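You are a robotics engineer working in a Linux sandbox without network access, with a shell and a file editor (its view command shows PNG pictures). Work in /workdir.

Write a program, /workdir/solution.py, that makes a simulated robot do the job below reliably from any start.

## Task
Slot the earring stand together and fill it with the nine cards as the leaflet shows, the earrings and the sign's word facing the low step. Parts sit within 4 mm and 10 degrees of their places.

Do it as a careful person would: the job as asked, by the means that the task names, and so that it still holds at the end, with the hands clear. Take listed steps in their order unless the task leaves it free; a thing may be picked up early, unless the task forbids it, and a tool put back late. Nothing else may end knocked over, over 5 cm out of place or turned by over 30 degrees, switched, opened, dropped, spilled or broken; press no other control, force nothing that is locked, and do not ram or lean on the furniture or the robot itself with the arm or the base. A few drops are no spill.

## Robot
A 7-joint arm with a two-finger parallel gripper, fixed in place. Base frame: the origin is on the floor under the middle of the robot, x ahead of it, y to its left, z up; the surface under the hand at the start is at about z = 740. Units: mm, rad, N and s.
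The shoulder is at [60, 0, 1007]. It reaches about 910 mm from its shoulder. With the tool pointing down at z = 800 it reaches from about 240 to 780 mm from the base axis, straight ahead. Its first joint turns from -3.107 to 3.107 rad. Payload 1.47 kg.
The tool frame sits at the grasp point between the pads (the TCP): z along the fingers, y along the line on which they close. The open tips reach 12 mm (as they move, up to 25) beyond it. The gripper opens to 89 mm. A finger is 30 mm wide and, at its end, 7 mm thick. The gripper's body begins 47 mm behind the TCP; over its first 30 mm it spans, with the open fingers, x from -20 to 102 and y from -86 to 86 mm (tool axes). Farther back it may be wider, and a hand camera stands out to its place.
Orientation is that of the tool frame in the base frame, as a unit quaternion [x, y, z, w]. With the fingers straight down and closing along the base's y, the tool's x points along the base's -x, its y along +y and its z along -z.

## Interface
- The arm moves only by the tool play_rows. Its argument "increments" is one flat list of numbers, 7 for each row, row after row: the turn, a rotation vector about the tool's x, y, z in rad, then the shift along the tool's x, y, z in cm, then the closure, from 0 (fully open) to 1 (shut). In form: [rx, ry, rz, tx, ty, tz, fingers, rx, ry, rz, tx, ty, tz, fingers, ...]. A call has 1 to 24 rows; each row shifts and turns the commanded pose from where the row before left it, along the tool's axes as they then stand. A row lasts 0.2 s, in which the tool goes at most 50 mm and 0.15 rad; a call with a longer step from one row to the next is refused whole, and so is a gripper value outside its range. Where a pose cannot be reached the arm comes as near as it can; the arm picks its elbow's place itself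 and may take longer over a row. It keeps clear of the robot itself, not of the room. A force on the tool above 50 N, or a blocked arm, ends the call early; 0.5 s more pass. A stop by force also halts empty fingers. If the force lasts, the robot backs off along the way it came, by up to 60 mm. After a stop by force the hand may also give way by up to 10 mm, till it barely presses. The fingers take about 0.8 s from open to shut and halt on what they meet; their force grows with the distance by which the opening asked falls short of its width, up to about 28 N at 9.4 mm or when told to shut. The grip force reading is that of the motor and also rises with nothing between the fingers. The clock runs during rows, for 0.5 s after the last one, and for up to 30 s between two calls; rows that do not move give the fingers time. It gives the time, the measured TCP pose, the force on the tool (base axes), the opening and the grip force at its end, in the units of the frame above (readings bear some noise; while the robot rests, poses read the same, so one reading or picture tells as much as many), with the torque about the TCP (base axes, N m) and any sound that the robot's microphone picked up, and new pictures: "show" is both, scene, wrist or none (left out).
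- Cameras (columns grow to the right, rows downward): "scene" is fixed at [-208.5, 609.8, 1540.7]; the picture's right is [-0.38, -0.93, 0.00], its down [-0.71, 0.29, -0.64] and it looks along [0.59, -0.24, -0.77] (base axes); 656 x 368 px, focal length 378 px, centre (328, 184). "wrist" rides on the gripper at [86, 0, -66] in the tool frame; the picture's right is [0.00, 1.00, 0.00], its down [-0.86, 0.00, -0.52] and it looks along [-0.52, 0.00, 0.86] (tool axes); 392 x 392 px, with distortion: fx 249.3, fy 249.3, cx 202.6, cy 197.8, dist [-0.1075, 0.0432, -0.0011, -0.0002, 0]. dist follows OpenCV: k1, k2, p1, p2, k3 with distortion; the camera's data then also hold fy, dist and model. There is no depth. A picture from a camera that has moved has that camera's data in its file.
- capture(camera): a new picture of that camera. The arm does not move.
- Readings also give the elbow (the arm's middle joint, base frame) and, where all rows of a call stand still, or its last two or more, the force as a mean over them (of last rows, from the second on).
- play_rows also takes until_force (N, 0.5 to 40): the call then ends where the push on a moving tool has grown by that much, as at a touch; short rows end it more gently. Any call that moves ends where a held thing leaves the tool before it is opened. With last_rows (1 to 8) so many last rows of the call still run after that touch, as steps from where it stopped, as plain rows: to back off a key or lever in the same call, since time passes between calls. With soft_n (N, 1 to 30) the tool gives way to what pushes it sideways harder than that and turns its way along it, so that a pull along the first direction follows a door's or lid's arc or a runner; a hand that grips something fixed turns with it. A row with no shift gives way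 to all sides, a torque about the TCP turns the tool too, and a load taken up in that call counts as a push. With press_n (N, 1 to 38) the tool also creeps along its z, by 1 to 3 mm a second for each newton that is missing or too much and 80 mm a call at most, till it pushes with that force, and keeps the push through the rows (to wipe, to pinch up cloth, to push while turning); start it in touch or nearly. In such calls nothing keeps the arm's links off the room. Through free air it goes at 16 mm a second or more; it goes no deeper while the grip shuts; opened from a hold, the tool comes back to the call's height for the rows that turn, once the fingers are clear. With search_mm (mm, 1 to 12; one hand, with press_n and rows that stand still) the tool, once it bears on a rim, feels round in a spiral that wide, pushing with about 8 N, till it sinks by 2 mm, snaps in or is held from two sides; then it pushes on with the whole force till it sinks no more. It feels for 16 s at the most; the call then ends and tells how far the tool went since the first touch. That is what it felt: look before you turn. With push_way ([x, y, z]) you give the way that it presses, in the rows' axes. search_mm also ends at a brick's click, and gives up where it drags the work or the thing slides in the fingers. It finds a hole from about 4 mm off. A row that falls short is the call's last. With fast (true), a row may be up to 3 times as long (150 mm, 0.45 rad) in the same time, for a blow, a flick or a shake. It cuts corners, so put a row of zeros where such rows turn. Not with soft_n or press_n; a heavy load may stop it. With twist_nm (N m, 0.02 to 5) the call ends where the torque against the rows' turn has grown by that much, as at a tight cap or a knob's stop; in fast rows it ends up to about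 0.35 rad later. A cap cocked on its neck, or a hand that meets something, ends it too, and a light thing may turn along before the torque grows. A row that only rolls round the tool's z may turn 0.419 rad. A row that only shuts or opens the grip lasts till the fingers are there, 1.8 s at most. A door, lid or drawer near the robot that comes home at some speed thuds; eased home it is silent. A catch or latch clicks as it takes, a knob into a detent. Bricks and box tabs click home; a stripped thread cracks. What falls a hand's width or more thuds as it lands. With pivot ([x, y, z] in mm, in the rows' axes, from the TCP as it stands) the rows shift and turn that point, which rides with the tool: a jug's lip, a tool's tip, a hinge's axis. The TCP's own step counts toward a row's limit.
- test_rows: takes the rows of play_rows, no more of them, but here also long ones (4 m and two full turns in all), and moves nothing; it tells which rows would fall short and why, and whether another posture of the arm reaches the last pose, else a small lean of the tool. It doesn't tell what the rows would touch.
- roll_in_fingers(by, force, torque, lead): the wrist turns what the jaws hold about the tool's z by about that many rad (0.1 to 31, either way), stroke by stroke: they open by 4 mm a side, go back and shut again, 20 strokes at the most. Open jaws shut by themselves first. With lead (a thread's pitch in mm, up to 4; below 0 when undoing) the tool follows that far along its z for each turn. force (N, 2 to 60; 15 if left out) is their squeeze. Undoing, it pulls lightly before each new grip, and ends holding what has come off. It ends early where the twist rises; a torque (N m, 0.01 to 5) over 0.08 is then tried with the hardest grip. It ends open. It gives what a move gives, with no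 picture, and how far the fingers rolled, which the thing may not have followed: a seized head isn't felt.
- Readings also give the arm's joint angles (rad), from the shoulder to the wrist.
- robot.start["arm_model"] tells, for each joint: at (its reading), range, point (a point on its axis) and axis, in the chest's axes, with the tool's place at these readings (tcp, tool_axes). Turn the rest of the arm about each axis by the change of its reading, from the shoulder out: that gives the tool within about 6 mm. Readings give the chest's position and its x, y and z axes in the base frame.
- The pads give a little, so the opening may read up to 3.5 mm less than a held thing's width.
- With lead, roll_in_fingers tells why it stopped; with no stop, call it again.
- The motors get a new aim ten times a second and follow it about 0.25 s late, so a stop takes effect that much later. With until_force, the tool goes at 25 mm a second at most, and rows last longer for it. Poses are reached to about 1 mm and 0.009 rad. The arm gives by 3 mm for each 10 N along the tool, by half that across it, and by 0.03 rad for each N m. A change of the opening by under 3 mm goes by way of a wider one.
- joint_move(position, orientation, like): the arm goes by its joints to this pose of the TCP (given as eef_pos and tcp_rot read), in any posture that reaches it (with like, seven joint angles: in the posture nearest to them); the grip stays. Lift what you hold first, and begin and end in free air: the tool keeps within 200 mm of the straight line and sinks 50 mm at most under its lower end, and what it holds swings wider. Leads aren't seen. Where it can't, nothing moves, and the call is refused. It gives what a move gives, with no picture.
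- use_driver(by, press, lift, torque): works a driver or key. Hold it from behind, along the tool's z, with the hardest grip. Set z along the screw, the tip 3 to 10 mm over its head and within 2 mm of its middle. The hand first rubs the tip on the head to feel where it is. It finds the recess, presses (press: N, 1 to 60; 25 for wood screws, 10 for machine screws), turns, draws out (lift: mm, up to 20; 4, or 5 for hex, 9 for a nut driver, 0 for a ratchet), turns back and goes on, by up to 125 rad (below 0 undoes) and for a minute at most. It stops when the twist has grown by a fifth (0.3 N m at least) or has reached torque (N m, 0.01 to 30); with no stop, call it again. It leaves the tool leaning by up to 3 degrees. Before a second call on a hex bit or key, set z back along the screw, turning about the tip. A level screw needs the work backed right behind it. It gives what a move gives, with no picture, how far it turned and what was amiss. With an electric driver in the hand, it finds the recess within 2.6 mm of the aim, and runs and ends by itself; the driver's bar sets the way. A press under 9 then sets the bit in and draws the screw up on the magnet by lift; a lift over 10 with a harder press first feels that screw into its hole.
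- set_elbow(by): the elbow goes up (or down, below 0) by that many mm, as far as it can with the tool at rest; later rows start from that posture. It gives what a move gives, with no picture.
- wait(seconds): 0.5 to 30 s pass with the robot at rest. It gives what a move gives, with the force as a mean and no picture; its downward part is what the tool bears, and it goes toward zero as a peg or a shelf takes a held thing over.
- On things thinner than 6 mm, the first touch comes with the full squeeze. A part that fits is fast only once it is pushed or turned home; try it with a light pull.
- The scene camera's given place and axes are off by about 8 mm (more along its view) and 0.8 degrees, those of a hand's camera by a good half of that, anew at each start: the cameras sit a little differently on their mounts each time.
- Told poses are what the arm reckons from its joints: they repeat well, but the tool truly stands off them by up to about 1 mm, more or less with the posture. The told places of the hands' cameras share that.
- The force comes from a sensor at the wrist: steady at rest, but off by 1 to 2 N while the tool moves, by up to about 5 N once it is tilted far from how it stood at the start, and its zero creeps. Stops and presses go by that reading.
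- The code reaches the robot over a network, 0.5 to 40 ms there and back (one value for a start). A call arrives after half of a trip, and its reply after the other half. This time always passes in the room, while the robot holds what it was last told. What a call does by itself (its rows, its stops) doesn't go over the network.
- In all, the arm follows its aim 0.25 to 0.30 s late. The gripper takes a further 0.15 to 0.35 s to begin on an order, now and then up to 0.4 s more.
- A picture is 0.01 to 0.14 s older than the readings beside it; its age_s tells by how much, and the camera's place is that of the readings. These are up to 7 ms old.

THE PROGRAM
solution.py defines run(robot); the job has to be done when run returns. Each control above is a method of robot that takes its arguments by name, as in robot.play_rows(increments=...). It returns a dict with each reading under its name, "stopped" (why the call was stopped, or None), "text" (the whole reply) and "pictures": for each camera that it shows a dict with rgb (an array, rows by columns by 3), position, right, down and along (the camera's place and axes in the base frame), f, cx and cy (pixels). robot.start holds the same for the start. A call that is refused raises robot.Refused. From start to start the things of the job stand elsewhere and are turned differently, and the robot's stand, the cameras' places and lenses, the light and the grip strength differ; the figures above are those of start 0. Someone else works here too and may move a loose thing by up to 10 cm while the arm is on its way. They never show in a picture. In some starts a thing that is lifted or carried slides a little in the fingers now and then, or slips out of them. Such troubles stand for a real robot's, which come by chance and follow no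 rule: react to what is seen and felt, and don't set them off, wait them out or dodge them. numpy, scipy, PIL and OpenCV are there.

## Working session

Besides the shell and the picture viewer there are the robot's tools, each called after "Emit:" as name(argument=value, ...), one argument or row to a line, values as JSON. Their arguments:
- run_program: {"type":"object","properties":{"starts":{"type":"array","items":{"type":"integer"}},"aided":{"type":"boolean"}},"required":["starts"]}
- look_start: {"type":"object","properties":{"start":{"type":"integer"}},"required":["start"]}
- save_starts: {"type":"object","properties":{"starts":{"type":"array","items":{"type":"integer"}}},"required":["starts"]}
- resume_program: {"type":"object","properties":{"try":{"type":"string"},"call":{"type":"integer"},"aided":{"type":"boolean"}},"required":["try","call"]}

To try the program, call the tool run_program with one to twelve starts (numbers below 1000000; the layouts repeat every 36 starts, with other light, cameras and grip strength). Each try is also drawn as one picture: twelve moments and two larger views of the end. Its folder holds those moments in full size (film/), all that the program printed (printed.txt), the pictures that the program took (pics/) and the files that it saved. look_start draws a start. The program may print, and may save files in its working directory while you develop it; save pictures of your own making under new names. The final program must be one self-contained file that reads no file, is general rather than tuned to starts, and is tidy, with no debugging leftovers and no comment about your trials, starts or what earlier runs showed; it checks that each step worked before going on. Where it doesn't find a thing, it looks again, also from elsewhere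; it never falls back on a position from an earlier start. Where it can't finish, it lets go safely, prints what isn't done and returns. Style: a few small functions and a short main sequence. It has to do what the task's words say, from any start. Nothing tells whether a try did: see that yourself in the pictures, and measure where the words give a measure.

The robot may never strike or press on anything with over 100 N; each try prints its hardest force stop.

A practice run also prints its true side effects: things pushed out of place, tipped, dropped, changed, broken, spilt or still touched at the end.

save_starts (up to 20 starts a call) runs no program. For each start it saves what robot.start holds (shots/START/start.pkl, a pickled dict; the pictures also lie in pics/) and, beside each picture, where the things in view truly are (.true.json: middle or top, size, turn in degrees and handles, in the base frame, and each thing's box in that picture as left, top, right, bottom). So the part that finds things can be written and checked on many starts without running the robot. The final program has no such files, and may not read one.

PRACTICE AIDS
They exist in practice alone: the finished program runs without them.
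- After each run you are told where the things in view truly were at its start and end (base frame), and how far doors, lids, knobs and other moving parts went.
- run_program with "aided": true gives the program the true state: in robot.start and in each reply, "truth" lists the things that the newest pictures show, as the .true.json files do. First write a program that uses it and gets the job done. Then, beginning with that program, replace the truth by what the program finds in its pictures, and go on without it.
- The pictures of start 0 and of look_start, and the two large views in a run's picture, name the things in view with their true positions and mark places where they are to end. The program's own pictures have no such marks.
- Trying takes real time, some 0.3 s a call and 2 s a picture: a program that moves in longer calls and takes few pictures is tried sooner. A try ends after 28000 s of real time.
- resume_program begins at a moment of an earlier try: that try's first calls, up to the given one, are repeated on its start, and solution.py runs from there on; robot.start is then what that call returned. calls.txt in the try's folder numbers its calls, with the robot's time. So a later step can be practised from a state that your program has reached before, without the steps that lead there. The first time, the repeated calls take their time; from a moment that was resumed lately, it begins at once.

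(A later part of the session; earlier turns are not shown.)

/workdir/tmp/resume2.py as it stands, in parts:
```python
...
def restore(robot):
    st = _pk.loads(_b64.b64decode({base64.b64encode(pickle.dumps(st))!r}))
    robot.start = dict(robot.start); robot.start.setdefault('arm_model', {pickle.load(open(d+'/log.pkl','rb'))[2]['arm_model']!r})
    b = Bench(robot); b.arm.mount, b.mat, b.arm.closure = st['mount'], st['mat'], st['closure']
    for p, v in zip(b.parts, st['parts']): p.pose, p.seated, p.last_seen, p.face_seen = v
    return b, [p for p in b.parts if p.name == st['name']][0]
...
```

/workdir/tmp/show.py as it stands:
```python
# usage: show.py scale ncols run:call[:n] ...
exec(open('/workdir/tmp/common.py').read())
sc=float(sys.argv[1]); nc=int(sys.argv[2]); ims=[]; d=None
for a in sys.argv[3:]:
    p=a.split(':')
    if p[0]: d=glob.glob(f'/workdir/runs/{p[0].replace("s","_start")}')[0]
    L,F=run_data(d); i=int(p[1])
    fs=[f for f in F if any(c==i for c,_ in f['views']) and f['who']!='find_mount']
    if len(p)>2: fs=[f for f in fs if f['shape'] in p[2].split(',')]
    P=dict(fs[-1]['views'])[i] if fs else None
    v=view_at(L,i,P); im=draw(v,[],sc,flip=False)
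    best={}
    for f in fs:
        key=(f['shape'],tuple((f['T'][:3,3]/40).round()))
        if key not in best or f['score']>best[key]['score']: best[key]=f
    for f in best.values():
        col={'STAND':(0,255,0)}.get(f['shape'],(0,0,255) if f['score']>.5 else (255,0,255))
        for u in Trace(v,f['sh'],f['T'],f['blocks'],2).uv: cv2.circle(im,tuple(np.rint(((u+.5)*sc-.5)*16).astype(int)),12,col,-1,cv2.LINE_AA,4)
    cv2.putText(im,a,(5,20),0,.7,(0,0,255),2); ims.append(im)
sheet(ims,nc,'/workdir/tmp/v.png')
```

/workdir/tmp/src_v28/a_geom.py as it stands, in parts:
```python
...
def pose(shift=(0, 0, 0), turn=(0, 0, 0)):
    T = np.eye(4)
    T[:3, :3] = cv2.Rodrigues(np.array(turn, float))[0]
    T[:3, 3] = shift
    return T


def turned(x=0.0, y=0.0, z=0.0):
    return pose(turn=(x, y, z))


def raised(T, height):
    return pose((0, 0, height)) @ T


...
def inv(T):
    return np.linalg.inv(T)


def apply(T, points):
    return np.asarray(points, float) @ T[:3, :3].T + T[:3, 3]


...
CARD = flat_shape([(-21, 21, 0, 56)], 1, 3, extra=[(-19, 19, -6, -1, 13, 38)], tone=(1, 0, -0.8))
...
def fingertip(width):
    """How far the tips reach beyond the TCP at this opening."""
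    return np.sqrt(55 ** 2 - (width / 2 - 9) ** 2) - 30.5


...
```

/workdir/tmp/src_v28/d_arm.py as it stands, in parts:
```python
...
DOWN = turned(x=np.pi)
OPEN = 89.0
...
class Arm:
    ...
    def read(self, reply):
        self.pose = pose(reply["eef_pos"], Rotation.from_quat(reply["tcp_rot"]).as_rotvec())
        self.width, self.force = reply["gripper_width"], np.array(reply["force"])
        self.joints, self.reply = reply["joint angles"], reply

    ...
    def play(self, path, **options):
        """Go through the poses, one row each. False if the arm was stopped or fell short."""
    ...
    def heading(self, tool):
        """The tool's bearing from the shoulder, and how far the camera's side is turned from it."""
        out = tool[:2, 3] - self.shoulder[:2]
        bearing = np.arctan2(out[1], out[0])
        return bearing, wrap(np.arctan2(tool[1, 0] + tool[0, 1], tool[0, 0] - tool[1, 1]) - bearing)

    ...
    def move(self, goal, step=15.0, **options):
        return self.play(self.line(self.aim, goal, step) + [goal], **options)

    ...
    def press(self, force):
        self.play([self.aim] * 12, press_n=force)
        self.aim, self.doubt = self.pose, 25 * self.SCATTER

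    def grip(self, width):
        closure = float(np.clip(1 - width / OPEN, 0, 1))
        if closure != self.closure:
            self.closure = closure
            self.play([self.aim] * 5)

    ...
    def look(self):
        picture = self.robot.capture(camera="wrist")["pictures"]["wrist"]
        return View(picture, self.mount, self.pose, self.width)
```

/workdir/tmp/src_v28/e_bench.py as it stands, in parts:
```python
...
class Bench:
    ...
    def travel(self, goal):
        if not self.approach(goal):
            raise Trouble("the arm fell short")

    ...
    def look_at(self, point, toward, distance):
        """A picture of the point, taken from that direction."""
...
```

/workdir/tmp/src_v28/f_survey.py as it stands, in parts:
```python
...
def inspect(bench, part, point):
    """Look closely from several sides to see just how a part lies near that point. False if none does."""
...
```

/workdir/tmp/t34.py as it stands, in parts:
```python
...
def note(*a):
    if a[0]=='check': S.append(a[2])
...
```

```bash
cd /workdir && cat tmp/resume2.py tmp/x7.py; cat tmp/t38.py | head -30; sed -n '/^244 /,/^470 /p' runs/034_start69/notes.txt | grep -v "fit \|votes\|board\|matches" | cut -c1-150 | head -50
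```

```text
# usage: resume2.py DIR n [script] -> solution that goes on from the first put_in state at or after call n
import sys,glob,pickle,base64
def load(path):
    out=[]
    with open(path,'rb') as f:
        while True:
            try: out.append(pickle.load(f))
            except EOFError: return out
d='runs/'+sys.argv[1]; st=[s for s in load(d+'/states.pkl') if s['n']>=int(sys.argv[2]) and s['at']=='put_in'][0]
src=''.join(open(x).read() for x in sorted(glob.glob('src/*.py')))
src+=f'''
import pickle as _pk, base64 as _b64
def restore(robot):
    st = _pk.loads(_b64.b64decode({base64.b64encode(pickle.dumps(st))!r}))
    robot.start = dict(robot.start); robot.start.setdefault('arm_model', {pickle.load(open(d+'/log.pkl','rb'))[2]['arm_model']!r})
    b = Bench(robot); b.arm.mount, b.mat, b.arm.closure = st['mount'], st['mat'], st['closure']
    for p, v in zip(b.parts, st['parts']): p.pose, p.seated, p.last_seen, p.face_seen = v
    return b, [p for p in b.parts if p.name == st['name']][0]
'''+open(sys.argv[3] if len(sys.argv)>3 else 'tmp/x7.py').read()+open('tmp/dbg.py').read()
open('solution.py','w').write(src); print(sys.argv[1],st['n'],st['name'])
def run(robot):
    bench, part = restore(robot)
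    step = [p for p in bench.parts if p.shape is part.shape]
    complete(bench, step)
    print('missing', [p.name for p in step if not p.seated])
exec(open('/workdir/tmp/common.py').read())
for d in sys.argv[1:]:
    t=open(d+'/calls.txt').read()
    L,F=run_data(d)
    for i,(n,k,r) in enumerate(L):
        if 'press_n' in k:
            f=[f for f in F if f['n']<i and f['who']=='pick'][-1]; C=f['T']
            name=[s for s in load(d+'/states.pkl') if s['n']<i][-1]['name']
            P=[pose(L[j][2]['eef_pos'],Rotation.from_quat(L[j][2]['tcp_rot']).as_rotvec()) for j in range(i-1,i+3)]
            R=[L[j][2] for j in range(i-1,i+3)]
            w=R[1]['gripper_width']; tips=apply(inv(C)@P[1],[(0,s*w/2,fingertip(w)) for s in(-1,1)])
            if abs(tips[0,0])+abs(tips[0,2]-28)>abs(tips[1,0])+abs(tips[1,2]-28): tips=tips[::-1]
            print(d[5:8],d.split('start')[1],i,name.ljust(11),'n',C[2,1].round(2),'z',round(apply(C,f['sh'].middle)[2]-752),'in',tips[0].round(),'out',tips[1].round(),'dz',[round(p[2,3]-P[0][2,3],1) for p in P[1:3]],'Fz',[round(x['force'][2]-R[0]['force'][2],1) for x in R[1:3]],'w',[x['gripper_width'] for x in R[2:]],R[2]['gripper_force'])
244 SLIP red bar 7 27 0.0
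244 TROUBLE it slipped out
259 spot red bar 0.75 [-270.  -58.   15.  -35. -106.  107.]
259   true red bar [([-287.0, -82.0, 17.0], 90)] seen (array([-286.,  -80.,   15.]), 90, np.float64(-1.0))
259 move red bar 0.04 22 0 [-188. -126.   15.    0. -127.  127.]
268 shut 26.1 [-0.5  0.3  1.9]
268 gripped red bar 26.1 [-0.5  0.3  1.9] 27.4 0.04 1
282 spot red bar 0.75 [-188. -128.   14.   -1.  127. -127.]
282   true red bar [([-188.0, -157.0, 17.0], 90)] seen (array([-188., -156.,   14.]), 90, np.float64(-1.0))
289 shut 5.1 [ 0.3 -0.5  4.2]
290 gripped red bar 2.0 [0.3 0.6 0. ] 23.6 0.74 11
294 squared [ 0.5  0.4 -3.2]
297 shut 2.0 [0.2 0.  0.1]
297 gripped red bar 2.0 [0.2 0.  0.1] 24.4 0.74 1
299    # play_rows 710.0 ['out of reach, approached as far as the arm can: row 8 (row 8: joint 6 at its end (1 is at the shoulder); short']
299    # REFUSED joint_move it found no way there; nothing moved
301    # play_rows 711.3 ['out of reach, approached as far as the arm can: row 3 (row 3: joint 5, 6 at its end (1 is at the shoulder); sh']
302    # REFUSED joint_move it found no way there; nothing moved
304    # play_rows 713.5 ['out of reach, approached as far as the arm can: row 3 (row 3: joint 5, 6 at its end (1 is at the shoulder); sh']
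304 TROUBLE the arm fell short
326 spot red bar 0.83 [ 246. -152.    6.   -1. -126. -128.]
326   true red bar [([246.0, -125.0, 3.0], 90)] seen (array([ 246., -124.,    6.]), 89, np.float64(1.0))
326 TROUBLE there is no room to grip it
334 shut 2.0 [-0.5 -0.4 -0.1]
334 gripped yellow bar 2.0 [-0.5 -0.4 -0.1] 24.7 0.04 1
339   held truth yellow bar [-0.8  0.2 -3.4] 1 0.4
341    push 3.4 [-0.5 -0.8  0. ]
342    push 3.6 [ 0.1  0.  -0. ]
342 inserted yellow bar (0, 0) 3.6 [0.4 0.6 1.4]
346 check yellow bar 0.76 [0.6 0.6 2.4 2.5 0.2 0. ]
356 spot red bar 0.78 [246. -96.   6.  90.  -0.  -0.]
356   true red bar [([246.0, -125.0, 3.0], 90)] seen (array([ 246., -124.,    6.]), 90, np.float64(1.0))
356 move red bar 2.44 2.0 10 [ 263.  -85.   38. -116.  -74.   74.]
363 shut 0.0 [0.4 0.1 1. ]
364 gripped red bar 0.0 [ 0.3 -0.1  0.2] 22.2 2.44 11
366 TROUBLE the fingers missed it
383 spot red bar 0.83 [ 253. -102.    6.   91.    1.    1.]
383   true red bar [([253.0, -131.0, 3.0], 90)] seen (array([ 254., -130.,    6.]), 91, np.float64(1.0))
383 move red bar 2.44 2.0 10 [ 227.  -85.   38. -116.   74.  -74.]
391 shut 0.0 [1.2 0.5 2.6]
392 gripped red bar 0.0 [1.  0.3 0.5] 22.2 2.44 11
394 TROUBLE the fingers missed it
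410 spot red bar 0.8 [ 248. -107.    6.   90.    4.    4.]
410   true red bar [([250.0, -136.0, 3.0], 90)] seen (array([ 251., -135.,    6.]), 91, np.float64(1.0))
410 move red bar 2.44 2.0 10 [ 251.  -67.   15.   40. -102.  102.]
418 shut 0.0 [0.6 0.1 5.2]
419    # play_rows 1059.0 ['stopped in row 4: the held thing left the tool; the commanded pose is now the measured one']
419 gripped red bar 0.0 [0.7 0.7 0.8] 22.3 2.44 11
421 TROUBLE the fingers missed it
438 spot red bar 0.79 [ 241. -107.    6.   90.    5.    4.]
```

```bash
cd /workdir && cat > tmp/x20.py <<'EOF'
def tru(bench, part, look=True):
    if look: bench.arm.look()
    x = [x for x in _rec.last.get('truth') or [] if part.name in x['name']]
    return x[0] if x else None
def say(bench, part, tag, E, look=False):
    arm = bench.arm; x = tru(bench, part, look); w = arm.width
    tips = apply(inv(E) @ arm.pose, [(0, s * w / 2, fingertip(w)) for s in (-1, 1)])
    note(tag, 'w', w, 'F', (E[:3, :3].T @ (arm.force - bench.f0)).round(1), 'tips', tips[:, 1:].round(1).tolist(), x and (apply(inv(E), x['centre']).round(1).tolist(), x['tilt'], x['yaw']))
def edge_frame(bench, part, turns):
    """origin on the mat under the edge's middle, y outward, z up"""
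    face = turned(y=turns * np.pi / 2); x, _, z = apply(inv(face), CARD.corners).T
    P = part.pose @ face @ pose((x[z > z.max() - 1].mean(), 0, z.max()))
    return pose((P[0, 3], P[1, 3], bench.board.pose[2, 3]), (0, 0, np.arctan2(P[1, 2], P[0, 2]) - np.pi / 2))
def tool_at(E, w, alpha, y, z, side):
    """outer pad's tip at (y, z)"""
    return E @ pose((0, y, z), (-alpha, 0, 0)) @ pose((0, -w / 2, 0), (0, 0, side)) @ DOWN @ pose((0, 0, -fingertip(w)))
def scoop(bench, part, turns, w0, alpha, N, widths, repress):
    arm = bench.arm; note('---', turns, w0, alpha, N, widths, repress)
    E = edge_frame(bench, part, turns)
    side = min((0, np.pi), key=lambda s: abs(arm.heading(tool_at(E, w0, alpha, 0, 0, s))[1]))
    arm.grip(w0); bench.travel(tool_at(E, w0, alpha, 2, 30, side)); bench.f0 = arm.force
    say(bench, part, 'above', E, True)
    arm.move(tool_at(E, w0, alpha, 2, 4, side), 4, until_force=3); say(bench, part, 'near', E)
    arm.press(N); say(bench, part, 'press', E); say(bench, part, 'press', E, True)
    for w in widths:
        arm.grip(w); say(bench, part, 'grip', E, True)
        if repress: arm.press(N); say(bench, part, ' rep', E)
    arm.grip(12); arm.move(raised(arm.aim, 30))
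    part.last_seen = part.pose
    inspect(bench, part, np.array(tru(bench, part)['centre']))
def run(robot):
    bench, part = restore(robot)
    inspect(bench, part, apply(part.pose, part.shape.middle))
    note(tru(bench, part))
    scoop(bench, part, 0, 30, 0.17, 2, (26, 22, 18, 14, 10, 6, 2), False)
    scoop(bench, part, 0, 30, 0.2, 2, (26, 22, 18, 14, 10, 6, 2), True)
    scoop(bench, part, 1, 30, 0.2, 2, (26, 22, 18, 14, 10, 6, 2), True)
EOF
python tmp/resume2.py 034_start69 346 tmp/x20.py
```

```text
034_start69 346 red bar
```

Emit:
resume_program(
  try="034_start69",
  call=346,
  aided=true,
)

```text
start 69: the program crashed; ended at 923 s after 42 calls; force stops 0; side effects: none; picture: runs/035_start69/film.png
truly, at the start (base frame, mm): stepped side middle [504.0, 441.0, 847.0], turned -45.0 degrees; stepped side middle [568.0, 377.0, 847.0], turned -45.0 degrees; slotted rail middle [385.0, 258.0, 761.0], turned -45.0 degrees; red disc earring card middle [77.0, 650.0, 786.0], turned -45.0 degrees; teal disc earring card middle [160.0, 645.0, 786.0], turned -45.0 degrees; yellow disc earring card middle [-5.0, 655.0, 786.0], turned -45.0 degrees; slotted rail middle [424.0, 296.0, 761.0], turned -45.0 degrees; teal drop earring card middle [72.0, 733.0, 786.0], turned -45.0 degrees; yellow drop earring card middle [82.0, 567.0, 786.0], turned -45.0 degrees; red drop earring card middle [121.0, 606.0, 786.0], turned -45.0 degrees; slotted rail middle [462.0, 334.0, 761.0], turned -45.0 degrees; yellow bar earring card middle [38.0, 611.0, 786.0], turned -45.0 degrees; red bar earring card middle [33.0, 694.0, 786.0], turned -45.0 degrees; teal bar earring card middle [116.0, 689.0, 786.0], turned -45.0 degrees; earrings sign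 middle [202.0, 760.0, 773.0], turned -45.0 degrees; earring stand board middle [308.0, 527.0, 753.0], turned -45.0 degrees
truly, at the end (base frame, mm): stepped side middle [265.0, 604.0, 851.0], turned -45.0 degrees; stepped side middle [385.0, 484.0, 851.0], turned -45.0 degrees; slotted rail middle [349.0, 569.0, 863.0], turned -45.0 degrees; red disc earring card middle [245.0, 541.0, 823.0], turned -45.0 degrees; teal disc earring card middle [284.0, 503.0, 823.0], turned -45.0 degrees; yellow disc earring card middle [322.0, 464.0, 823.0], turned -45.0 degrees; slotted rail middle [319.0, 538.0, 829.0], turned -45.0 degrees; teal drop earring card middle [276.0, 572.0, 857.0], turned -45.0 degrees; yellow drop earring card middle [314.0, 534.0, 857.0], turned -45.0 degrees; red drop earring card middle [352.0, 496.0, 857.0], turned -45.0 degrees; slotted rail middle [288.0, 507.0, 795.0], turned -45.0 degrees; yellow bar earring card middle [309.0, 604.0, 892.0], turned -45.0 degrees; red bar earring card middle [403.0, 274.0, 756.0], turned -45.0 degrees; teal bar earring card middle [383.0, 527.0, 891.0], turned -45.0 degrees; earrings sign middle [202.0, 760.0, 773.0], turned -45.0 degrees; earring stand base middle [325.0, 545.0, 761.0], turned -45.0 degrees
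Traceback (most recent call last):
  File "solution.py", line 1849, in run
    _run(_rec)
    ~~~~^^^^^^
  File "solution.py", line 1781, in run
    scoop(bench, part, 0, 30, 0.2, 2, (26, 22, 18, 14, 10, 6, 2), True)
    ~~~~~^^^^^^^^^^^^^^^^^^^^^^^^^^^^^^^^^^^^^^^^^^^^^^^^^^^^^^^^^^^^^^
  File "solution.py", line 1764, in scoop
    E = edge_frame(bench, part, turns)
  File "solution.py", line 1757, in edge_frame
    P = part.pose @ face @ pose((x[z > z.max() - 1].mean(), 0, z.max()))
        ~~~~~~~~~~^~~~~~
ValueError: matmul: Input operand 0 does not have enough dimensions (has 0, gufunc core with signature (n?,k),(k,m?)->(n?,m?) requires 1)
```

```bash
cd /workdir; cut -c1-200 runs/035_start69/notes.txt
```

```text
9 spot red bar 0.79 [ 246. -153.    6.   -0. -127. -128.]
9 matches red bar [0. 0. 0. 0.] [0. 0. 0. 0. 0. 0. 0. 0. 0.] [ 0.  -0.1 -0.1  0. ]
10 {'name': 'red bar earring card', 'centre': [411.0, 283.0, 756.0], 'size': [42.0, 8.0, 56.0], 'yaw': -45.0, 'tilt': 90, 'foot_top_z': [752.0, 759.0]}
10 --- 0 30 0.17 2 (26, 22, 18, 14, 10, 6, 2) False
13 above w 30.0 F [0. 0. 0.] tips [[2.0, 30.5], [-27.5, 35.6]] ([-1.2, -29.1, 2.7], 90, -45.0)
14 near w 30.0 F [-0.9  0.2 -0.4] tips [[1.7, 3.7], [-27.9, 8.8]] ([-1.2, -29.1, 2.7], 90, -45.0)
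15 press w 30.0 F [-0.4 -0.5  0.4] tips [[1.0, 1.4], [-28.5, 6.6]] ([-0.5, -29.8, 2.7], 90, -45.0)
16 press w 30.0 F [-0.4 -0.5  0.4] tips [[1.0, 1.4], [-28.5, 6.6]] ([-0.5, -29.8, 2.7], 90, -45.0)
18 grip w 26.1 F [-0.4 -0.7  2.2] tips [[-0.7, 2.0], [-26.4, 6.5]] ([-0.5, -28.4, 2.7], 90, -45.0)
20 grip w 23.0 F [-0.3 -0.   2.4] tips [[-1.7, 2.2], [-24.4, 6.2]] ([-0.5, -28.4, 2.7], 91, -45.0)
22 grip w 18.7 F [-0.4  1.4  3.3] tips [[-3.7, 3.8], [-22.1, 7.0]] ([-0.5, -31.2, 2.7], 93, -45.0)
24 grip w 16.0 F [-0.2  1.6  4.8] tips [[-4.7, 4.7], [-20.4, 7.5]] ([-0.5, -31.2, 2.7], 94, -45.0)
26 grip w 14.8 F [-0.5  1.2  6.3] tips [[-4.9, 5.1], [-19.5, 7.7]] ([-0.5, -31.2, 2.7], 95, -45.0)
28 grip w 10.5 F [-1.   3.8  5.8] tips [[-5.6, 6.8], [-15.9, 8.5]] ([-0.5, -32.6, 3.7], 96, -45.0)
29    # play_rows 896.9 ['stopped in row 5: the held thing left the tool; the commanded pose is now the measured one']
30 grip w 2.3 F [-0.4  0.7  1.1] tips [[-12.1, 4.6], [-14.4, 5.0]] ([0.2, -37.5, 8.7], 68, -45.0)
42 spot red bar 0.35 [ 247. -153.    6.    0. -127. -127.]
42 --- 0 30 0.2 2 (26, 22, 18, 14, 10, 6, 2) True
```

```bash
cd /workdir && python - <<'EOF'
s=open('tmp/x20.py').read()
s=s.replace("""    part.last_seen = part.pose
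    inspect(bench, part, np.array(tru(bench, part)['centre']))
""","""    from_truth(bench, part)
def from_truth(bench, part):
    x = tru(bench, part); note(x)
    part.pose = pose(x['centre'], (0, 0, np.radians(x['yaw']))) @ turned(x=np.pi / 2) @ pose((0, 2.5, -28))
""")
s=s.replace("""    inspect(bench, part, apply(part.pose, part.shape.middle))
    note(tru(bench, part))
    scoop(bench, part, 0, 30, 0.17, 2, (26, 22, 18, 14, 10, 6, 2), False)
""","""    bench.arm.grip(OPEN); bench.look_at(apply(part.pose, part.shape.middle), (0, 0, 1), 200); from_truth(bench, part)
    scoop(bench, part, 2, 30, 0.17, 2, (26, 22, 18, 14, 10, 6, 2), True)
""").replace("say(bench, part, 'grip', E, True)","say(bench, part, 'grip', E)").replace("; say(bench, part, 'press', E, True)","")
open('tmp/x20.py','w').write(s)
EOF
python tmp/resume2.py 034_start69 346 tmp/x20.py; cat tmp/t31.py; python tmp/show.py 1.2 3 035s69:37 :39 :42 2>&1 | tail -3; grep -n capture runs/035_start69/calls.txt | tail -4
```

```text
034_start69 346 red bar
# re-run the spot of logged inspections: t31.py DIR:call ...
exec(open('/workdir/tmp/common.py').read())
VERBOSE=True
for a in sys.argv[1:]:
    d,n=a.split(':'); d='runs/'+d; n=int(n)
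    b,p,n0=state_at(d,n); L,F=run_data(d)
    f=[f for f in F if f['n']==n and f['who']=='spot'][0]
    views=[view_at(L,c,P) for c,P in f['views']]
    name=[re.match(r'\d+ spot (.*?) \d',l)[1] for l in open(d+'/notes.txt') if l.startswith(f'{n} spot')][0]
    p=[q for q in b.parts if q.name==name][0]; p.forget()
    # the point that the three cameras look at
    A=sum(np.eye(3)-np.outer(v.pose[:3,2],v.pose[:3,2]) for v in views); pt=np.linalg.solve(A,sum((np.eye(3)-np.outer(v.pose[:3,2],v.pose[:3,2]))@v.pose[:3,3] for v in views))
    print(a,name,apply(inv(b.board.pose),pt).round(),[(apply(inv(b.board.pose),x['centre']).round().tolist(),x['tilt']) for x in views[-1].truth or [] if name in x['name']])
    t=time.time(); spot(b,p,views,pt); print('   ->',None if p.pose is None else apply(inv(b.board.pose)@p.pose,p.shape.middle).round(),p.face_seen,round(time.time()-t))
    v=view_at(L,i,P); im=draw(v,[],sc,flip=False)
  File "<string>", line 49, in view_at
KeyError: 'wrist'
379:379 900.0 s capture
382:382 907.1 s capture
385:385 913.3 s capture
388:388 923.2 s capture
```

Emit:
resume_program(
  try="034_start69",
  call=346,
  aided=true,
)

```text
start 69: the program ran to its end; ended at 990 s after 71 calls; force stops 0; side effects: none; picture: runs/036_start69/film.png
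truly, at the start (base frame, mm): stepped side middle [504.0, 441.0, 847.0], turned -45.0 degrees; stepped side middle [568.0, 377.0, 847.0], turned -45.0 degrees; slotted rail middle [385.0, 258.0, 761.0], turned -45.0 degrees; red disc earring card middle [77.0, 650.0, 786.0], turned -45.0 degrees; teal disc earring card middle [160.0, 645.0, 786.0], turned -45.0 degrees; yellow disc earring card middle [-5.0, 655.0, 786.0], turned -45.0 degrees; slotted rail middle [424.0, 296.0, 761.0], turned -45.0 degrees; teal drop earring card middle [72.0, 733.0, 786.0], turned -45.0 degrees; yellow drop earring card middle [82.0, 567.0, 786.0], turned -45.0 degrees; red drop earring card middle [121.0, 606.0, 786.0], turned -45.0 degrees; slotted rail middle [462.0, 334.0, 761.0], turned -45.0 degrees; yellow bar earring card middle [38.0, 611.0, 786.0], turned -45.0 degrees; red bar earring card middle [33.0, 694.0, 786.0], turned -45.0 degrees; teal bar earring card middle [116.0, 689.0, 786.0], turned -45.0 degrees; earrings sign middle [202.0, 760.0, 773.0], turned -45.0 degrees; earring stand board middle [308.0, 527.0, 753.0], turned -45.0 degrees
truly, at the end (base frame, mm): stepped side middle [265.0, 604.0, 851.0], turned -45.0 degrees; stepped side middle [385.0, 484.0, 851.0], turned -45.0 degrees; slotted rail middle [349.0, 569.0, 863.0], turned -45.0 degrees; red disc earring card middle [245.0, 541.0, 823.0], turned -45.0 degrees; teal disc earring card middle [284.0, 503.0, 823.0], turned -45.0 degrees; yellow disc earring card middle [322.0, 464.0, 823.0], turned -45.0 degrees; slotted rail middle [319.0, 538.0, 829.0], turned -45.0 degrees; teal drop earring card middle [276.0, 572.0, 857.0], turned -45.0 degrees; yellow drop earring card middle [314.0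, 534.0, 857.0], turned -45.0 degrees; red drop earring card middle [352.0, 496.0, 857.0], turned -45.0 degrees; slotted rail middle [288.0, 507.0, 795.0], turned -45.0 degrees; yellow bar earring card middle [307.0, 602.0, 891.0], turned -45.0 degrees; red bar earring card middle [397.0, 283.0, 756.0], turned -45.0 degrees; teal bar earring card middle [383.0, 527.0, 891.0], turned -45.0 degrees; earrings sign middle [202.0, 760.0, 773.0], turned -45.0 degrees; earring stand base middle [325.0, 545.0, 761.0], turned -45.0 degrees
```

```bash
cd /workdir; cut -c1-150 runs/036_start69/notes.txt | grep -v "{"; cat tmp/show.py | head -20
```

```text
4 --- 2 30 0.17 2 (26, 22, 18, 14, 10, 6, 2) True
8 above w 30.0 F [0. 0. 0.] tips [[1.8, 29.7], [-27.8, 34.8]] ([-0.0, -28.0, 2.7], 90, -45.0)
9 near w 30.0 F [ 0.4 -0.2  0. ] tips [[1.6, 3.4], [-28.0, 8.5]] ([-0.0, -28.0, 2.7], 90, -45.0)
10 press w 30.0 F [ 0.8 -0.4  1.8] tips [[0.6, 1.1], [-29.0, 6.3]] ([-0.0, -28.0, 2.7], 90, -45.0)
11 grip w 26.5 F [ 0.4 -0.6  2.4] tips [[-0.9, 1.8], [-27.0, 6.3]] ([0.7, -28.7, 2.7], 90, -45.0)
12  rep w 26.5 F [ 0.1 -0.6  2.2] tips [[-1.0, 1.7], [-27.1, 6.3]] ([0.7, -28.7, 2.7], 90, -45.0)
13 grip w 23.0 F [-0.4 -0.4  2.2] tips [[-2.6, 2.3], [-25.3, 6.4]] ([0.7, -30.1, 2.7], 91, -45.0)
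14  rep w 22.6 F [-0.4  0.1  1. ] tips [[-2.8, 2.7], [-25.1, 6.7]] ([0.7, -30.1, 2.7], 91, -45.0)
15 grip w 18.7 F [-0.1  0.3  2.1] tips [[-4.5, 3.7], [-22.9, 7.1]] ([0.7, -31.5, 2.7], 93, -45.0)
16    # play_rows 872.9 ['stopped in row 11: the held thing left the tool; the commanded pose is now the measured one']
16  rep w 17.6 F [ 0.3 -0.4 -0.3] tips [[-4.2, 6.4], [-21.6, 9.5]] ([0.7, -32.9, 2.7], 90, -45.0)
17 grip w 13.7 F [ 0.2 -0.2 -0.3] tips [[-6.2, 6.8], [-19.7, 9.2]] ([0.7, -32.9, 2.7], 90, -45.0)
18  rep w 13.7 F [ 0.4 -0.4  0.1] tips [[-6.7, 4.1], [-20.1, 6.5]] ([0.7, -34.4, 2.7], 90, -45.0)
19 grip w 9.4 F [-0.1  0.5  0.5] tips [[-8.6, 4.8], [-17.9, 6.5]] ([0.0, -36.5, 2.7], 90, -45.0)
20  rep w 9.4 F [-0.  -0.6  0.9] tips [[-8.7, 4.7], [-17.9, 6.4]] ([0.0, -36.5, 2.7], 90, -45.0)
21 grip w 5.1 F [ 0.1 -0.1  0.3] tips [[-10.7, 5.5], [-15.7, 6.4]] ([0.7, -38.6, 2.7], 90, -45.0)
22  rep w 5.1 F [-0.1  0.1  0.1] tips [[-10.5, 5.2], [-15.5, 6.1]] ([0.7, -38.6, 3.7], 87, -45.0)
23 grip w 2.3 F [-0.1 -0.2  0. ] tips [[-11.9, 5.6], [-14.1, 6.1]] ([0.7, -40.0, 3.7], 86, -44.0)
24  rep w 2.3 F [-0.4  0.2  0.3] tips [[-11.9, 4.7], [-14.1, 5.2]] ([0.7, -40.0, 5.7], 79, -44.0)
27 --- 0 30 0.2 2 (26, 22, 18, 14, 10, 6, 2) True
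30 above w 30.4 F [0. 0. 0.] tips [[-27.4, 35.4], [2.4, 29.4]] ([-0.0, -28.0, 2.7], 90, -45.0)
31 near w 30.0 F [ 0.3 -0.1 -0.8] tips [[-27.2, 10.0], [2.2, 4.1]] ([-0.0, -28.0, 2.7], 90, -45.0)
32 press w 30.0 F [0.1 0.1 2.4] tips [[-28.6, 6.4], [0.8, 0.5]] ([-0.0, -28.0, 2.7], 90, -45.0)
33 grip w 26.5 F [0.6 0.1 1.2] tips [[-26.9, 6.4], [-0.9, 1.1]] ([-0.0, -28.0, 2.7], 90, -45.0)
34  rep w 26.5 F [0.6 0.6 1.8] tips [[-26.6, 6.3], [-0.6, 1.0]] ([-0.0, -28.0, 2.7], 90, -45.0)
35 grip w 23.8 F [0.5 1.5 2.6] tips [[-24.9, 6.5], [-1.6, 1.7]] ([-0.7, -28.7, 2.7], 89, -45.0)
36  rep w 22.2 F [-0.1  1.1  0.9] tips [[-24.2, 6.9], [-2.5, 2.4]] ([-0.0, -29.4, 2.7], 88, -45.0)
37 grip w 19.9 F [0.  1.8 3. ] tips [[-23.0, 7.1], [-3.5, 3.0]] ([-0.7, -30.1, 2.7], 88, -45.0)
38  rep w 18.7 F [0.2 0.9 0.8] tips [[-22.2, 8.2], [-3.8, 4.4]] ([-0.0, -30.8, 3.7], 86, -45.0)
39 grip w 16.4 F [-0.2  2.2  3.5] tips [[-20.7, 8.3], [-4.7, 5.0]] ([-0.0, -30.8, 3.7], 85, -45.0)
40  rep w 14.8 F [0.1 0.2 0.7] tips [[-19.5, 9.9], [-5.0, 6.9]] ([-0.7, -31.5, 4.7], 83, -45.0)
41 grip w 13.3 F [-0.2  2.8  2.7] tips [[-18.6, 10.2], [-5.6, 7.5]] ([-0.0, -32.2, 4.7], 82, -45.0)
42  rep w 11.7 F [0.4 0.1 1.2] tips [[-17.7, 11.8], [-6.3, 9.4]] ([-0.0, -32.2, 5.7], 79, -45.0)
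43 grip w 10.5 F [-0.1  1.3  3.2] tips [[-17.2, 12.4], [-6.9, 10.3]] ([-0.0, -32.2, 5.7], 78, -45.0)
44  rep w 9.8 F [ 0.4 -0.5  1.4] tips [[-16.3, 14.3], [-6.7, 12.4]] ([-0.0, -32.2, 6.7], 75, -45.0)
45 grip w 8.6 F [-0.2  0.6  2.4] tips [[-15.6, 15.6], [-7.2, 13.8]] ([0.7, -32.9, 6.7], 73, -45.0)
46  rep w 8.2 F [ 0.1 -1.1  1.8] tips [[-15.6, 16.7], [-7.6, 15.0]] ([-0.0, -32.2, 7.7], 72, -45.0)
49 --- 1 30 0.2 2 (26, 22, 18, 14, 10, 6, 2) True
52 above w 30.0 F [0. 0. 0.] tips [[-27.1, 35.8], [2.3, 29.7]] ([0.0, -21.0, 2.7], 90, -45.0)
53 near w 30.0 F [ 0.1 -0.3  0.7] tips [[-27.7, 10.3], [1.7, 4.2]] ([0.0, -21.0, 2.7], 90, -45.0)
54 press w 30.0 F [-0.1 -0.4  1.1] tips [[-28.6, 6.4], [0.8, 0.4]] ([0.0, -21.0, 2.7], 90, -45.0)
55 grip w 25.7 F [-0.2 -0.5  2.5] tips [[-26.7, 6.2], [-1.5, 1.0]] ([-0.7, -21.7, 2.7], 90, -45.0)
56  rep w 25.7 F [-0.3 -0.3  1.1] tips [[-26.6, 6.3], [-1.5, 1.1]] ([-0.0, -22.4, 2.7], 90, -45.0)
57 grip w 21.8 F [ 0.1 -0.1  2.8] tips [[-24.3, 6.3], [-3.0, 2.0]] ([-0.0, -23.8, 2.7], 90, -45.0)
58  rep w 21.8 F [-0.1 -0.4  0.9] tips [[-24.3, 6.4], [-3.0, 2.1]] ([-0.0, -23.8, 2.7], 90, -45.0)
59 grip w 17.9 F [-0.8  0.4  1.4] tips [[-22.2, 6.3], [-4.7, 2.8]] ([-0.7, -25.9, 2.7], 90, -45.0)
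60  rep w 17.9 F [-0.3 -0.6  0.7] tips [[-22.3, 6.3], [-4.7, 2.8]] ([-0.0, -25.2, 2.7], 90, -45.0)
61 grip w 15.2 F [-0.8  0.4  1.8] tips [[-20.6, 6.7], [-5.7, 3.7]] ([0.0, -26.7, 2.7], 90, -45.0)
62  rep w 14.8 F [-0.5  0.2  1.2] tips [[-20.4, 6.5], [-5.9, 3.6]] ([0.0, -26.7, 2.7], 90, -45.0)
63    # play_rows 974.0 ['stopped in row 2: the held thing left the tool; the commanded pose is now the measured one']
63 grip w 9.8 F [-0.3 -0.   1.2] tips [[-17.5, 6.4], [-7.9, 4.5]] ([-0.0, -29.5, 2.7], 90, -45.0)
64  rep w 9.8 F [ 0.1 -0.3  2.7] tips [[-17.3, 6.3], [-7.7, 4.4]] ([-0.0, -29.5, 2.7], 90, -45.0)
65 grip w 5.9 F [-0.9 -0.1  2.9] tips [[-15.9, 6.3], [-10.1, 5.1]] ([-0.7, -31.6, 3.7], 90, -45.0)
66  rep w 5.9 F [-0.6 -0.4  1.2] tips [[-15.8, 6.4], [-10.0, 5.2]] ([-0.7, -31.6, 3.7], 90, -45.0)
67 grip w 1.6 F [-0.5 -0.2  1.4] tips [[-13.3, 6.2], [-11.8, 5.9]] ([-0.0, -30.9, 4.7], 90, -45.0)
68  rep w 1.6 F [-0.6 -0.3  0.9] tips [[-13.4, 6.1], [-11.8, 5.8]] ([-0.0, -30.9, 5.7], 90, -45.0)
# usage: show.py scale ncols run:call[:n] ...
exec(open('/workdir/tmp/common.py').read())
sc=float(sys.argv[1]); nc=int(sys.argv[2]); ims=[]; d=None
for a in sys.argv[3:]:
    p=a.split(':')
    if p[0]: d=glob.glob(f'/workdir/runs/{p[0].replace("s","_start")}')[0]
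    L,F=run_data(d); i=int(p[1])
    fs=[f for f in F if any(c==i for c,_ in f['views']) and f['who']!='find_mount']
    if len(p)>2: fs=[f for f in fs if f['shape'] in p[2].split(',')]
    P=dict(fs[-1]['views'])[i] if fs else None
    v=view_at(L,i,P); im=draw(v,[],sc,flip=False)
    best={}
    for f in fs:
        key=(f['shape'],tuple((f['T'][:3,3]/40).round()))
        if key not in best or f['score']>best[key]['score']: best[key]=f
    for f in best.values():
        col={'STAND':(0,255,0)}.get(f['shape'],(0,0,255) if f['score']>.5 else (255,0,255))
        for u in Trace(v,f['sh'],f['T'],f['blocks'],2).uv: cv2.circle(im,tuple(np.rint(((u+.5)*sc-.5)*16).astype(int)),12,col,-1,cv2.LINE_AA,4)
    cv2.putText(im,a,(5,20),0,.7,(0,0,255),2); ims.append(im)
sheet(ims,nc,'/workdir/tmp/v.png')
```

```bash
cd /workdir && python - <<'EOF'
s=open('tmp/x20.py').read()
head=s[:s.index('def scoop')]+s[s.index('def from_truth'):s.index('def run')]
open('tmp/xh.py','w').write(head)
open('tmp/x21.py','w').write(head+'''
def finish(bench, part, E, length, w0):
    arm = bench.arm; a0 = arm.aim
    arm.grip(0); say(bench, part, 'shut', E)
    lifts = [E @ pose((0, length * (np.cos(a) - 1), length * np.sin(a))) @ inv(E) @ a0 for a in np.linspace(0, 0.8, 7)]
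    arm.play(lifts[1:], until_force=12); say(bench, part, 'LIFT', E)
    arm.closure = 1 - 14 / OPEN; arm.play([arm.aim] * 3 + [raised(arm.aim, 10), raised(arm.aim, 20)])
    from_truth(bench, part)
def scoop(bench, part, turns, alpha, w0):
    arm = bench.arm; note('---', turns, alpha, w0)
    E = edge_frame(bench, part, turns)
    side = min((0, np.pi), key=lambda s: abs(arm.heading(tool_at(E, w0, alpha, 0, 0, s))[1]))
    arm.grip(w0); bench.travel(tool_at(E, w0, alpha, 4, 7 * np.sin(alpha) + 4, side)); bench.f0 = arm.force
    arm.press(1.5); say(bench, part, 'press', E)
    arm.move(pose(E[:3, :3] @ (0, -6, 0.5)) @ arm.aim, 2); say(bench, part, 'push', E)
    finish(bench, part, E, 42 if turns % 2 else 56, w0)
def run(robot):
    bench, part = restore(robot)
    bench.arm.grip(OPEN); bench.look_at(apply(part.pose, part.shape.middle), (0, 0, 1), 200); from_truth(bench, part)
    for alpha, w0 in ((0.25, 29), (0.35, 19), (0.5, 12)):
        for turns in (1, 3, 2, 0):
            scoop(bench, part, turns, alpha, w0)
''')
EOF
python tmp/resume2.py 034_start69 346 tmp/x21.py
```

```text
034_start69 346 red bar
```

Emit:
resume_program(
  try="034_start69",
  call=346,
  aided=true,
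)

```text
start 69: the program ran to its end; ended at 1049 s after 103 calls; force stops 0; side effects: none; picture: runs/037_start69/film.png
truly, at the start (base frame, mm): stepped side middle [504.0, 441.0, 847.0], turned -45.0 degrees; stepped side middle [568.0, 377.0, 847.0], turned -45.0 degrees; slotted rail middle [385.0, 258.0, 761.0], turned -45.0 degrees; red disc earring card middle [77.0, 650.0, 786.0], turned -45.0 degrees; teal disc earring card middle [160.0, 645.0, 786.0], turned -45.0 degrees; yellow disc earring card middle [-5.0, 655.0, 786.0], turned -45.0 degrees; slotted rail middle [424.0, 296.0, 761.0], turned -45.0 degrees; teal drop earring card middle [72.0, 733.0, 786.0], turned -45.0 degrees; yellow drop earring card middle [82.0, 567.0, 786.0], turned -45.0 degrees; red drop earring card middle [121.0, 606.0, 786.0], turned -45.0 degrees; slotted rail middle [462.0, 334.0, 761.0], turned -45.0 degrees; yellow bar earring card middle [38.0, 611.0, 786.0], turned -45.0 degrees; red bar earring card middle [33.0, 694.0, 786.0], turned -45.0 degrees; teal bar earring card middle [116.0, 689.0, 786.0], turned -45.0 degrees; earrings sign middle [202.0, 760.0, 773.0], turned -45.0 degrees; earring stand board middle [308.0, 527.0, 753.0], turned -45.0 degrees
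truly, at the end (base frame, mm): stepped side middle [265.0, 604.0, 851.0], turned -45.0 degrees; stepped side middle [385.0, 484.0, 851.0], turned -45.0 degrees; slotted rail middle [349.0, 569.0, 863.0], turned -45.0 degrees; red disc earring card middle [245.0, 541.0, 823.0], turned -45.0 degrees; teal disc earring card middle [284.0, 503.0, 823.0], turned -45.0 degrees; yellow disc earring card middle [322.0, 464.0, 823.0], turned -45.0 degrees; slotted rail middle [319.0, 538.0, 829.0], turned -45.0 degrees; teal drop earring card middle [276.0, 572.0, 857.0], turned -45.0 degrees; yellow drop earring card middle [314.0, 534.0, 857.0], turned -45.0 degrees; red drop earring card middle [352.0, 496.0, 857.0], turned -45.0 degrees; slotted rail middle [288.0, 507.0, 795.0], turned -45.0 degrees; yellow bar earring card middle [307.0, 602.0, 891.0], turned -45.0 degrees; red bar earring card middle [379.0, 308.0, 756.0], turned -41.0 degrees; teal bar earring card middle [383.0, 527.0, 891.0], turned -45.0 degrees; earrings sign middle [202.0, 760.0, 773.0], turned -45.0 degrees; earring stand board middle [308.0, 527.0, 753.0], turned -45.0 degrees
```

```bash
cd /workdir; cut -c1-130 runs/037_start69/notes.txt | grep -v "{\|press w"
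```

```text
4 --- 1 0.25 29
8 push w 28.9 F [ 0.   0.  -0.4] tips [[-31.0, 10.5], [-3.0, 3.4]] ([0.0, -23.8, 2.7], 90, -45.0)
9 shut w 0.0 F [-0.2  0.4 -0.2] tips [[-16.9, 7.4], [-16.9, 7.4]] ([-0.7, -37.3, 2.7], 90, -45.0)
10 LIFT w 0.0 F [-0.2  0.2  0. ] tips [[-29.5, 37.8], [-29.5, 37.8]] ([-0.7, -37.3, 2.7], 90, -45.0)
12 --- 3 0.25 29
16 push w 28.9 F [-1.2 -0.4 -0.2] tips [[-3.6, 1.7], [-31.6, 9.0]] ([-0.0, -23.8, 2.7], 90, -45.0)
17 shut w 0.0 F [-0.3  0.1  0. ] tips [[-17.5, 5.9], [-17.5, 5.9]] ([0.7, -37.3, 4.7], 90, -44.0)
18 LIFT w 0.0 F [-0.4 -0.8 -0.1] tips [[-30.6, 35.9], [-30.6, 35.9]] ([-0.0, -38.0, 2.7], 90, -44.0)
20 --- 2 0.25 29
24 push w 28.9 F [-0.2  0.2 -0.1] tips [[-3.4, 1.6], [-31.3, 8.9]] ([0.7, -30.1, 2.7], 90, -44.0)
25 shut w 0.0 F [-0.3  0.1  0.4] tips [[-17.7, 5.8], [-17.7, 5.8]] ([-0.3, -45.0, 3.7], 84, -45.0)
26 LIFT w 0.0 F [-0.3  0.4 -0.1] tips [[-34.7, 46.3], [-34.7, 46.3]] ([-0.3, -45.0, 2.7], 90, -45.0)
28 --- 0 0.25 29
32 push w 28.9 F [-0.  -0.1 -0.4] tips [[-31.8, 8.4], [-3.9, 1.1]] ([-0.0, -30.8, 2.7], 90, -45.0)
33 shut w 0.0 F [ 0.3 -0.1  0. ] tips [[-17.7, 5.2], [-17.7, 5.2]] ([-0.0, -46.4, 2.7], 94, -44.0)
34 LIFT w 0.0 F [ 0.1  0.1 -0.3] tips [[-34.8, 46.1], [-34.8, 46.1]] ([-0.7, -47.1, 2.7], 90, -44.0)
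36 --- 1 0.35 19
40 push w 18.7 F [0.1 0.1 0.6] tips [[-21.4, 8.8], [-3.8, 2.5]] ([0.6, -24.5, 2.7], 90, -44.0)
41    # play_rows 923.7 ['stopped in row 5: the held thing left the tool; the commanded pose is now the measured one']
41 shut w 0.0 F [-0.3  0.2  0.1] tips [[-12.4, 6.1], [-12.4, 6.1]] ([0.3, -45.8, 2.7], 90, -47.0)
42 LIFT w 0.0 F [ 0.3  0.4 -0.3] tips [[-25.3, 36.5], [-25.3, 36.5]] ([0.3, -45.8, 2.7], 90, -47.0)
44 --- 3 0.35 19
48 push w 18.7 F [ 0.1 -0.4  0.3] tips [[-4.3, 1.5], [-21.9, 7.9]] ([0.1, -23.8, 2.7], 90, -47.0)
49 shut w 7.4 F [-1.5  0.7  6.3] tips [[-9.0, 6.4], [-15.9, 8.9]] ([1.0, -28.7, 3.7], 90, -47.0)
50 LIFT w 2.0 F [0.4 0.  0.5] tips [[-25.0, 34.4], [-26.9, 35.1]] ([0.3, -30.9, 16.7], 90, -47.0)
52 --- 2 0.35 19
56 push w 18.7 F [ 0.1  0.1 -0.1] tips [[-3.9, 2.4], [-21.4, 8.8]] ([0.8, -31.5, 2.7], 90, -47.0)
57 shut w 0.0 F [0.2 0.4 0.1] tips [[-12.4, 6.4], [-12.4, 6.4]] ([1.1, -40.0, 2.7], 89, -47.0)
58    # play_rows 957.6 ['stopped in row 2: the held thing left the tool; the commanded pose is now the measured one']
58 LIFT w 0.0 F [-0.2  1.1 -0.1] tips [[-12.6, 12.0], [-12.6, 12.0]] ([1.1, -40.0, 2.7], 90, -47.0)
60 --- 0 0.35 19
64 push w 20.3 F [ 3.2 14.3 19.2] tips [[-17.6, 8.0], [1.6, 1.2]] ([0.0, -28.0, 2.7], 90, -47.0)
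65 shut w 7.4 F [-1.4  2.4  5.2] tips [[-17.8, 9.2], [-10.8, 6.6]] ([-0.4, -37.2, 3.7], 84, -47.0)
66 LIFT w 2.0 F [-0.1  0.5  0.1] tips [[-29.9, 45.1], [-28.1, 44.4]] ([1.1, -40.0, 21.7], 31, -47.0)
68 --- 1 0.5 12
74 push w 12.1 F [ 0.1  0.1 -0.1] tips [[-15.1, 9.6], [-4.5, 3.8]] ([-0.5, -26.0, 2.7], 90, -47.0)
75 shut w 0.0 F [-0.   0.4  0.1] tips [[-9.4, 7.5], [-9.4, 7.5]] ([0.3, -29.5, 2.7], 90, -47.0)
76 LIFT w 0.0 F [ 0.3 -0.4 -0.1] tips [[-22.9, 37.2], [-22.9, 37.2]] ([0.3, -29.5, 2.7], 90, -47.0)
78 --- 3 0.5 12
82 push w 12.1 F [ 0.4  0.2 -0.2] tips [[-5.5, 2.0], [-16.2, 7.7]] ([0.1, -25.2, 2.7], 90, -47.0)
83 shut w 5.1 F [-0.5  0.1  3.2] tips [[-8.3, 5.8], [-12.8, 8.3]] ([0.2, -28.1, 3.7], 90, -47.0)
84 LIFT w 2.0 F [ 0.5 -0.2  0.2] tips [[-22.2, 34.8], [-24.0, 35.7]] ([0.4, -32.3, 18.7], 90, -47.0)
86 --- 2 0.5 12
91 push w 12.1 F [ 0.6 -0.1 -0.4] tips [[-14.1, 10.2], [-3.5, 4.5]] ([-0.6, -31.6, 2.7], 90, -47.0)
92 shut w 0.0 F [ 0.4  0.2 -0.4] tips [[-8.5, 7.9], [-8.5, 7.9]] ([-0.4, -37.2, 2.7], 90, -47.0)
93 LIFT w 0.0 F [ 0.9 -0.1 -0.3] tips [[-26.0, 47.4], [-26.0, 47.4]] ([-0.4, -37.2, 2.7], 90, -47.0)
95 --- 0 0.5 12
99 push w 12.1 F [-0.8  0.3  0.2] tips [[-5.0, 2.9], [-15.7, 8.7]] ([0.1, -32.2, 2.7], 90, -47.0)
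100 shut w 0.0 F [-0.9  0.3  0.3] tips [[-9.9, 6.4], [-9.9, 6.4]] ([2.6, -41.4, 2.7], 90, -41.0)
101 LIFT w 0.0 F [-0.3  0.4 -0.1] tips [[-26.3, 47.4], [-26.3, 47.4]] ([2.6, -41.4, 2.7], 90, -41.0)
```

```bash
cd /workdir && python - <<'EOF'
s=open('tmp/x21.py').read()
s=s.replace("""bench.travel(tool_at(E, w0, alpha, 4, 7 * np.sin(alpha) + 4, side)); bench.f0 = arm.force
    arm.press(1.5); say(bench, part, 'press', E)
    arm.move(pose(E[:3, :3] @ (0, -6, 0.5)) @ arm.aim, 2); say(bench, part, 'push', E)
""","""bench.travel(tool_at(E, w0, alpha, 2.2, 5.5, side)); bench.f0 = arm.force
    arm.press(4); say(bench, part, 'pressed', E)
""").replace("((0.25, 29), (0.35, 19), (0.5, 12))","((0.35, 17.5), (0.42, 14), (0.5, 11))").replace("(1, 3, 2, 0)","(1, 2, 3, 0)")
open('tmp/x22.py','w').write(s)
EOF
python tmp/resume2.py 034_start69 346 tmp/x22.py
```

```text
034_start69 346 red bar
```

Emit:
resume_program(
  try="034_start69",
  call=346,
  aided=true,
)

```text
start 69: the program ran to its end; ended at 1039 s after 92 calls; force stops 0; side effects: none; picture: runs/038_start69/film.png
truly, at the start (base frame, mm): stepped side middle [504.0, 441.0, 847.0], turned -45.0 degrees; stepped side middle [568.0, 377.0, 847.0], turned -45.0 degrees; slotted rail middle [385.0, 258.0, 761.0], turned -45.0 degrees; red disc earring card middle [77.0, 650.0, 786.0], turned -45.0 degrees; teal disc earring card middle [160.0, 645.0, 786.0], turned -45.0 degrees; yellow disc earring card middle [-5.0, 655.0, 786.0], turned -45.0 degrees; slotted rail middle [424.0, 296.0, 761.0], turned -45.0 degrees; teal drop earring card middle [72.0, 733.0, 786.0], turned -45.0 degrees; yellow drop earring card middle [82.0, 567.0, 786.0], turned -45.0 degrees; red drop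 earring card middle [121.0, 606.0, 786.0], turned -45.0 degrees; slotted rail middle [462.0, 334.0, 761.0], turned -45.0 degrees; yellow bar earring card middle [38.0, 611.0, 786.0], turned -45.0 degrees; red bar earring card middle [33.0, 694.0, 786.0], turned -45.0 degrees; teal bar earring card middle [116.0, 689.0, 786.0], turned -45.0 degrees; earrings sign middle [202.0, 760.0, 773.0], turned -45.0 degrees; earring stand board middle [308.0, 527.0, 753.0], turned -45.0 degrees
truly, at the end (base frame, mm): stepped side middle [265.0, 604.0, 851.0], turned -45.0 degrees; stepped side middle [385.0, 484.0, 851.0], turned -45.0 degrees; slotted rail middle [349.0, 569.0, 863.0], turned -45.0 degrees; red disc earring card middle [245.0, 541.0, 823.0], turned -45.0 degrees; teal disc earring card middle [284.0, 503.0, 823.0], turned -45.0 degrees; yellow disc earring card middle [322.0, 464.0, 823.0], turned -45.0 degrees; slotted rail middle [319.0, 538.0, 829.0], turned -45.0 degrees; teal drop earring card middle [276.0, 572.0, 857.0], turned -45.0 degrees; yellow drop earring card middle [314.0, 534.0, 857.0], turned -45.0 degrees; red drop earring card middle [352.0, 496.0, 857.0], turned -45.0 degrees; slotted rail middle [288.0, 507.0, 795.0], turned -45.0 degrees; yellow bar earring card middle [307.0, 602.0, 891.0], turned -45.0 degrees; red bar earring card middle [435.0, 305.0, 756.0], turned -51.0 degrees; teal bar earring card middle [383.0, 527.0, 891.0], turned -45.0 degrees; earrings sign middle [202.0, 760.0, 773.0], turned -45.0 degrees; earring stand base middle [325.0, 545.0, 761.0], turned -45.0 degrees
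```

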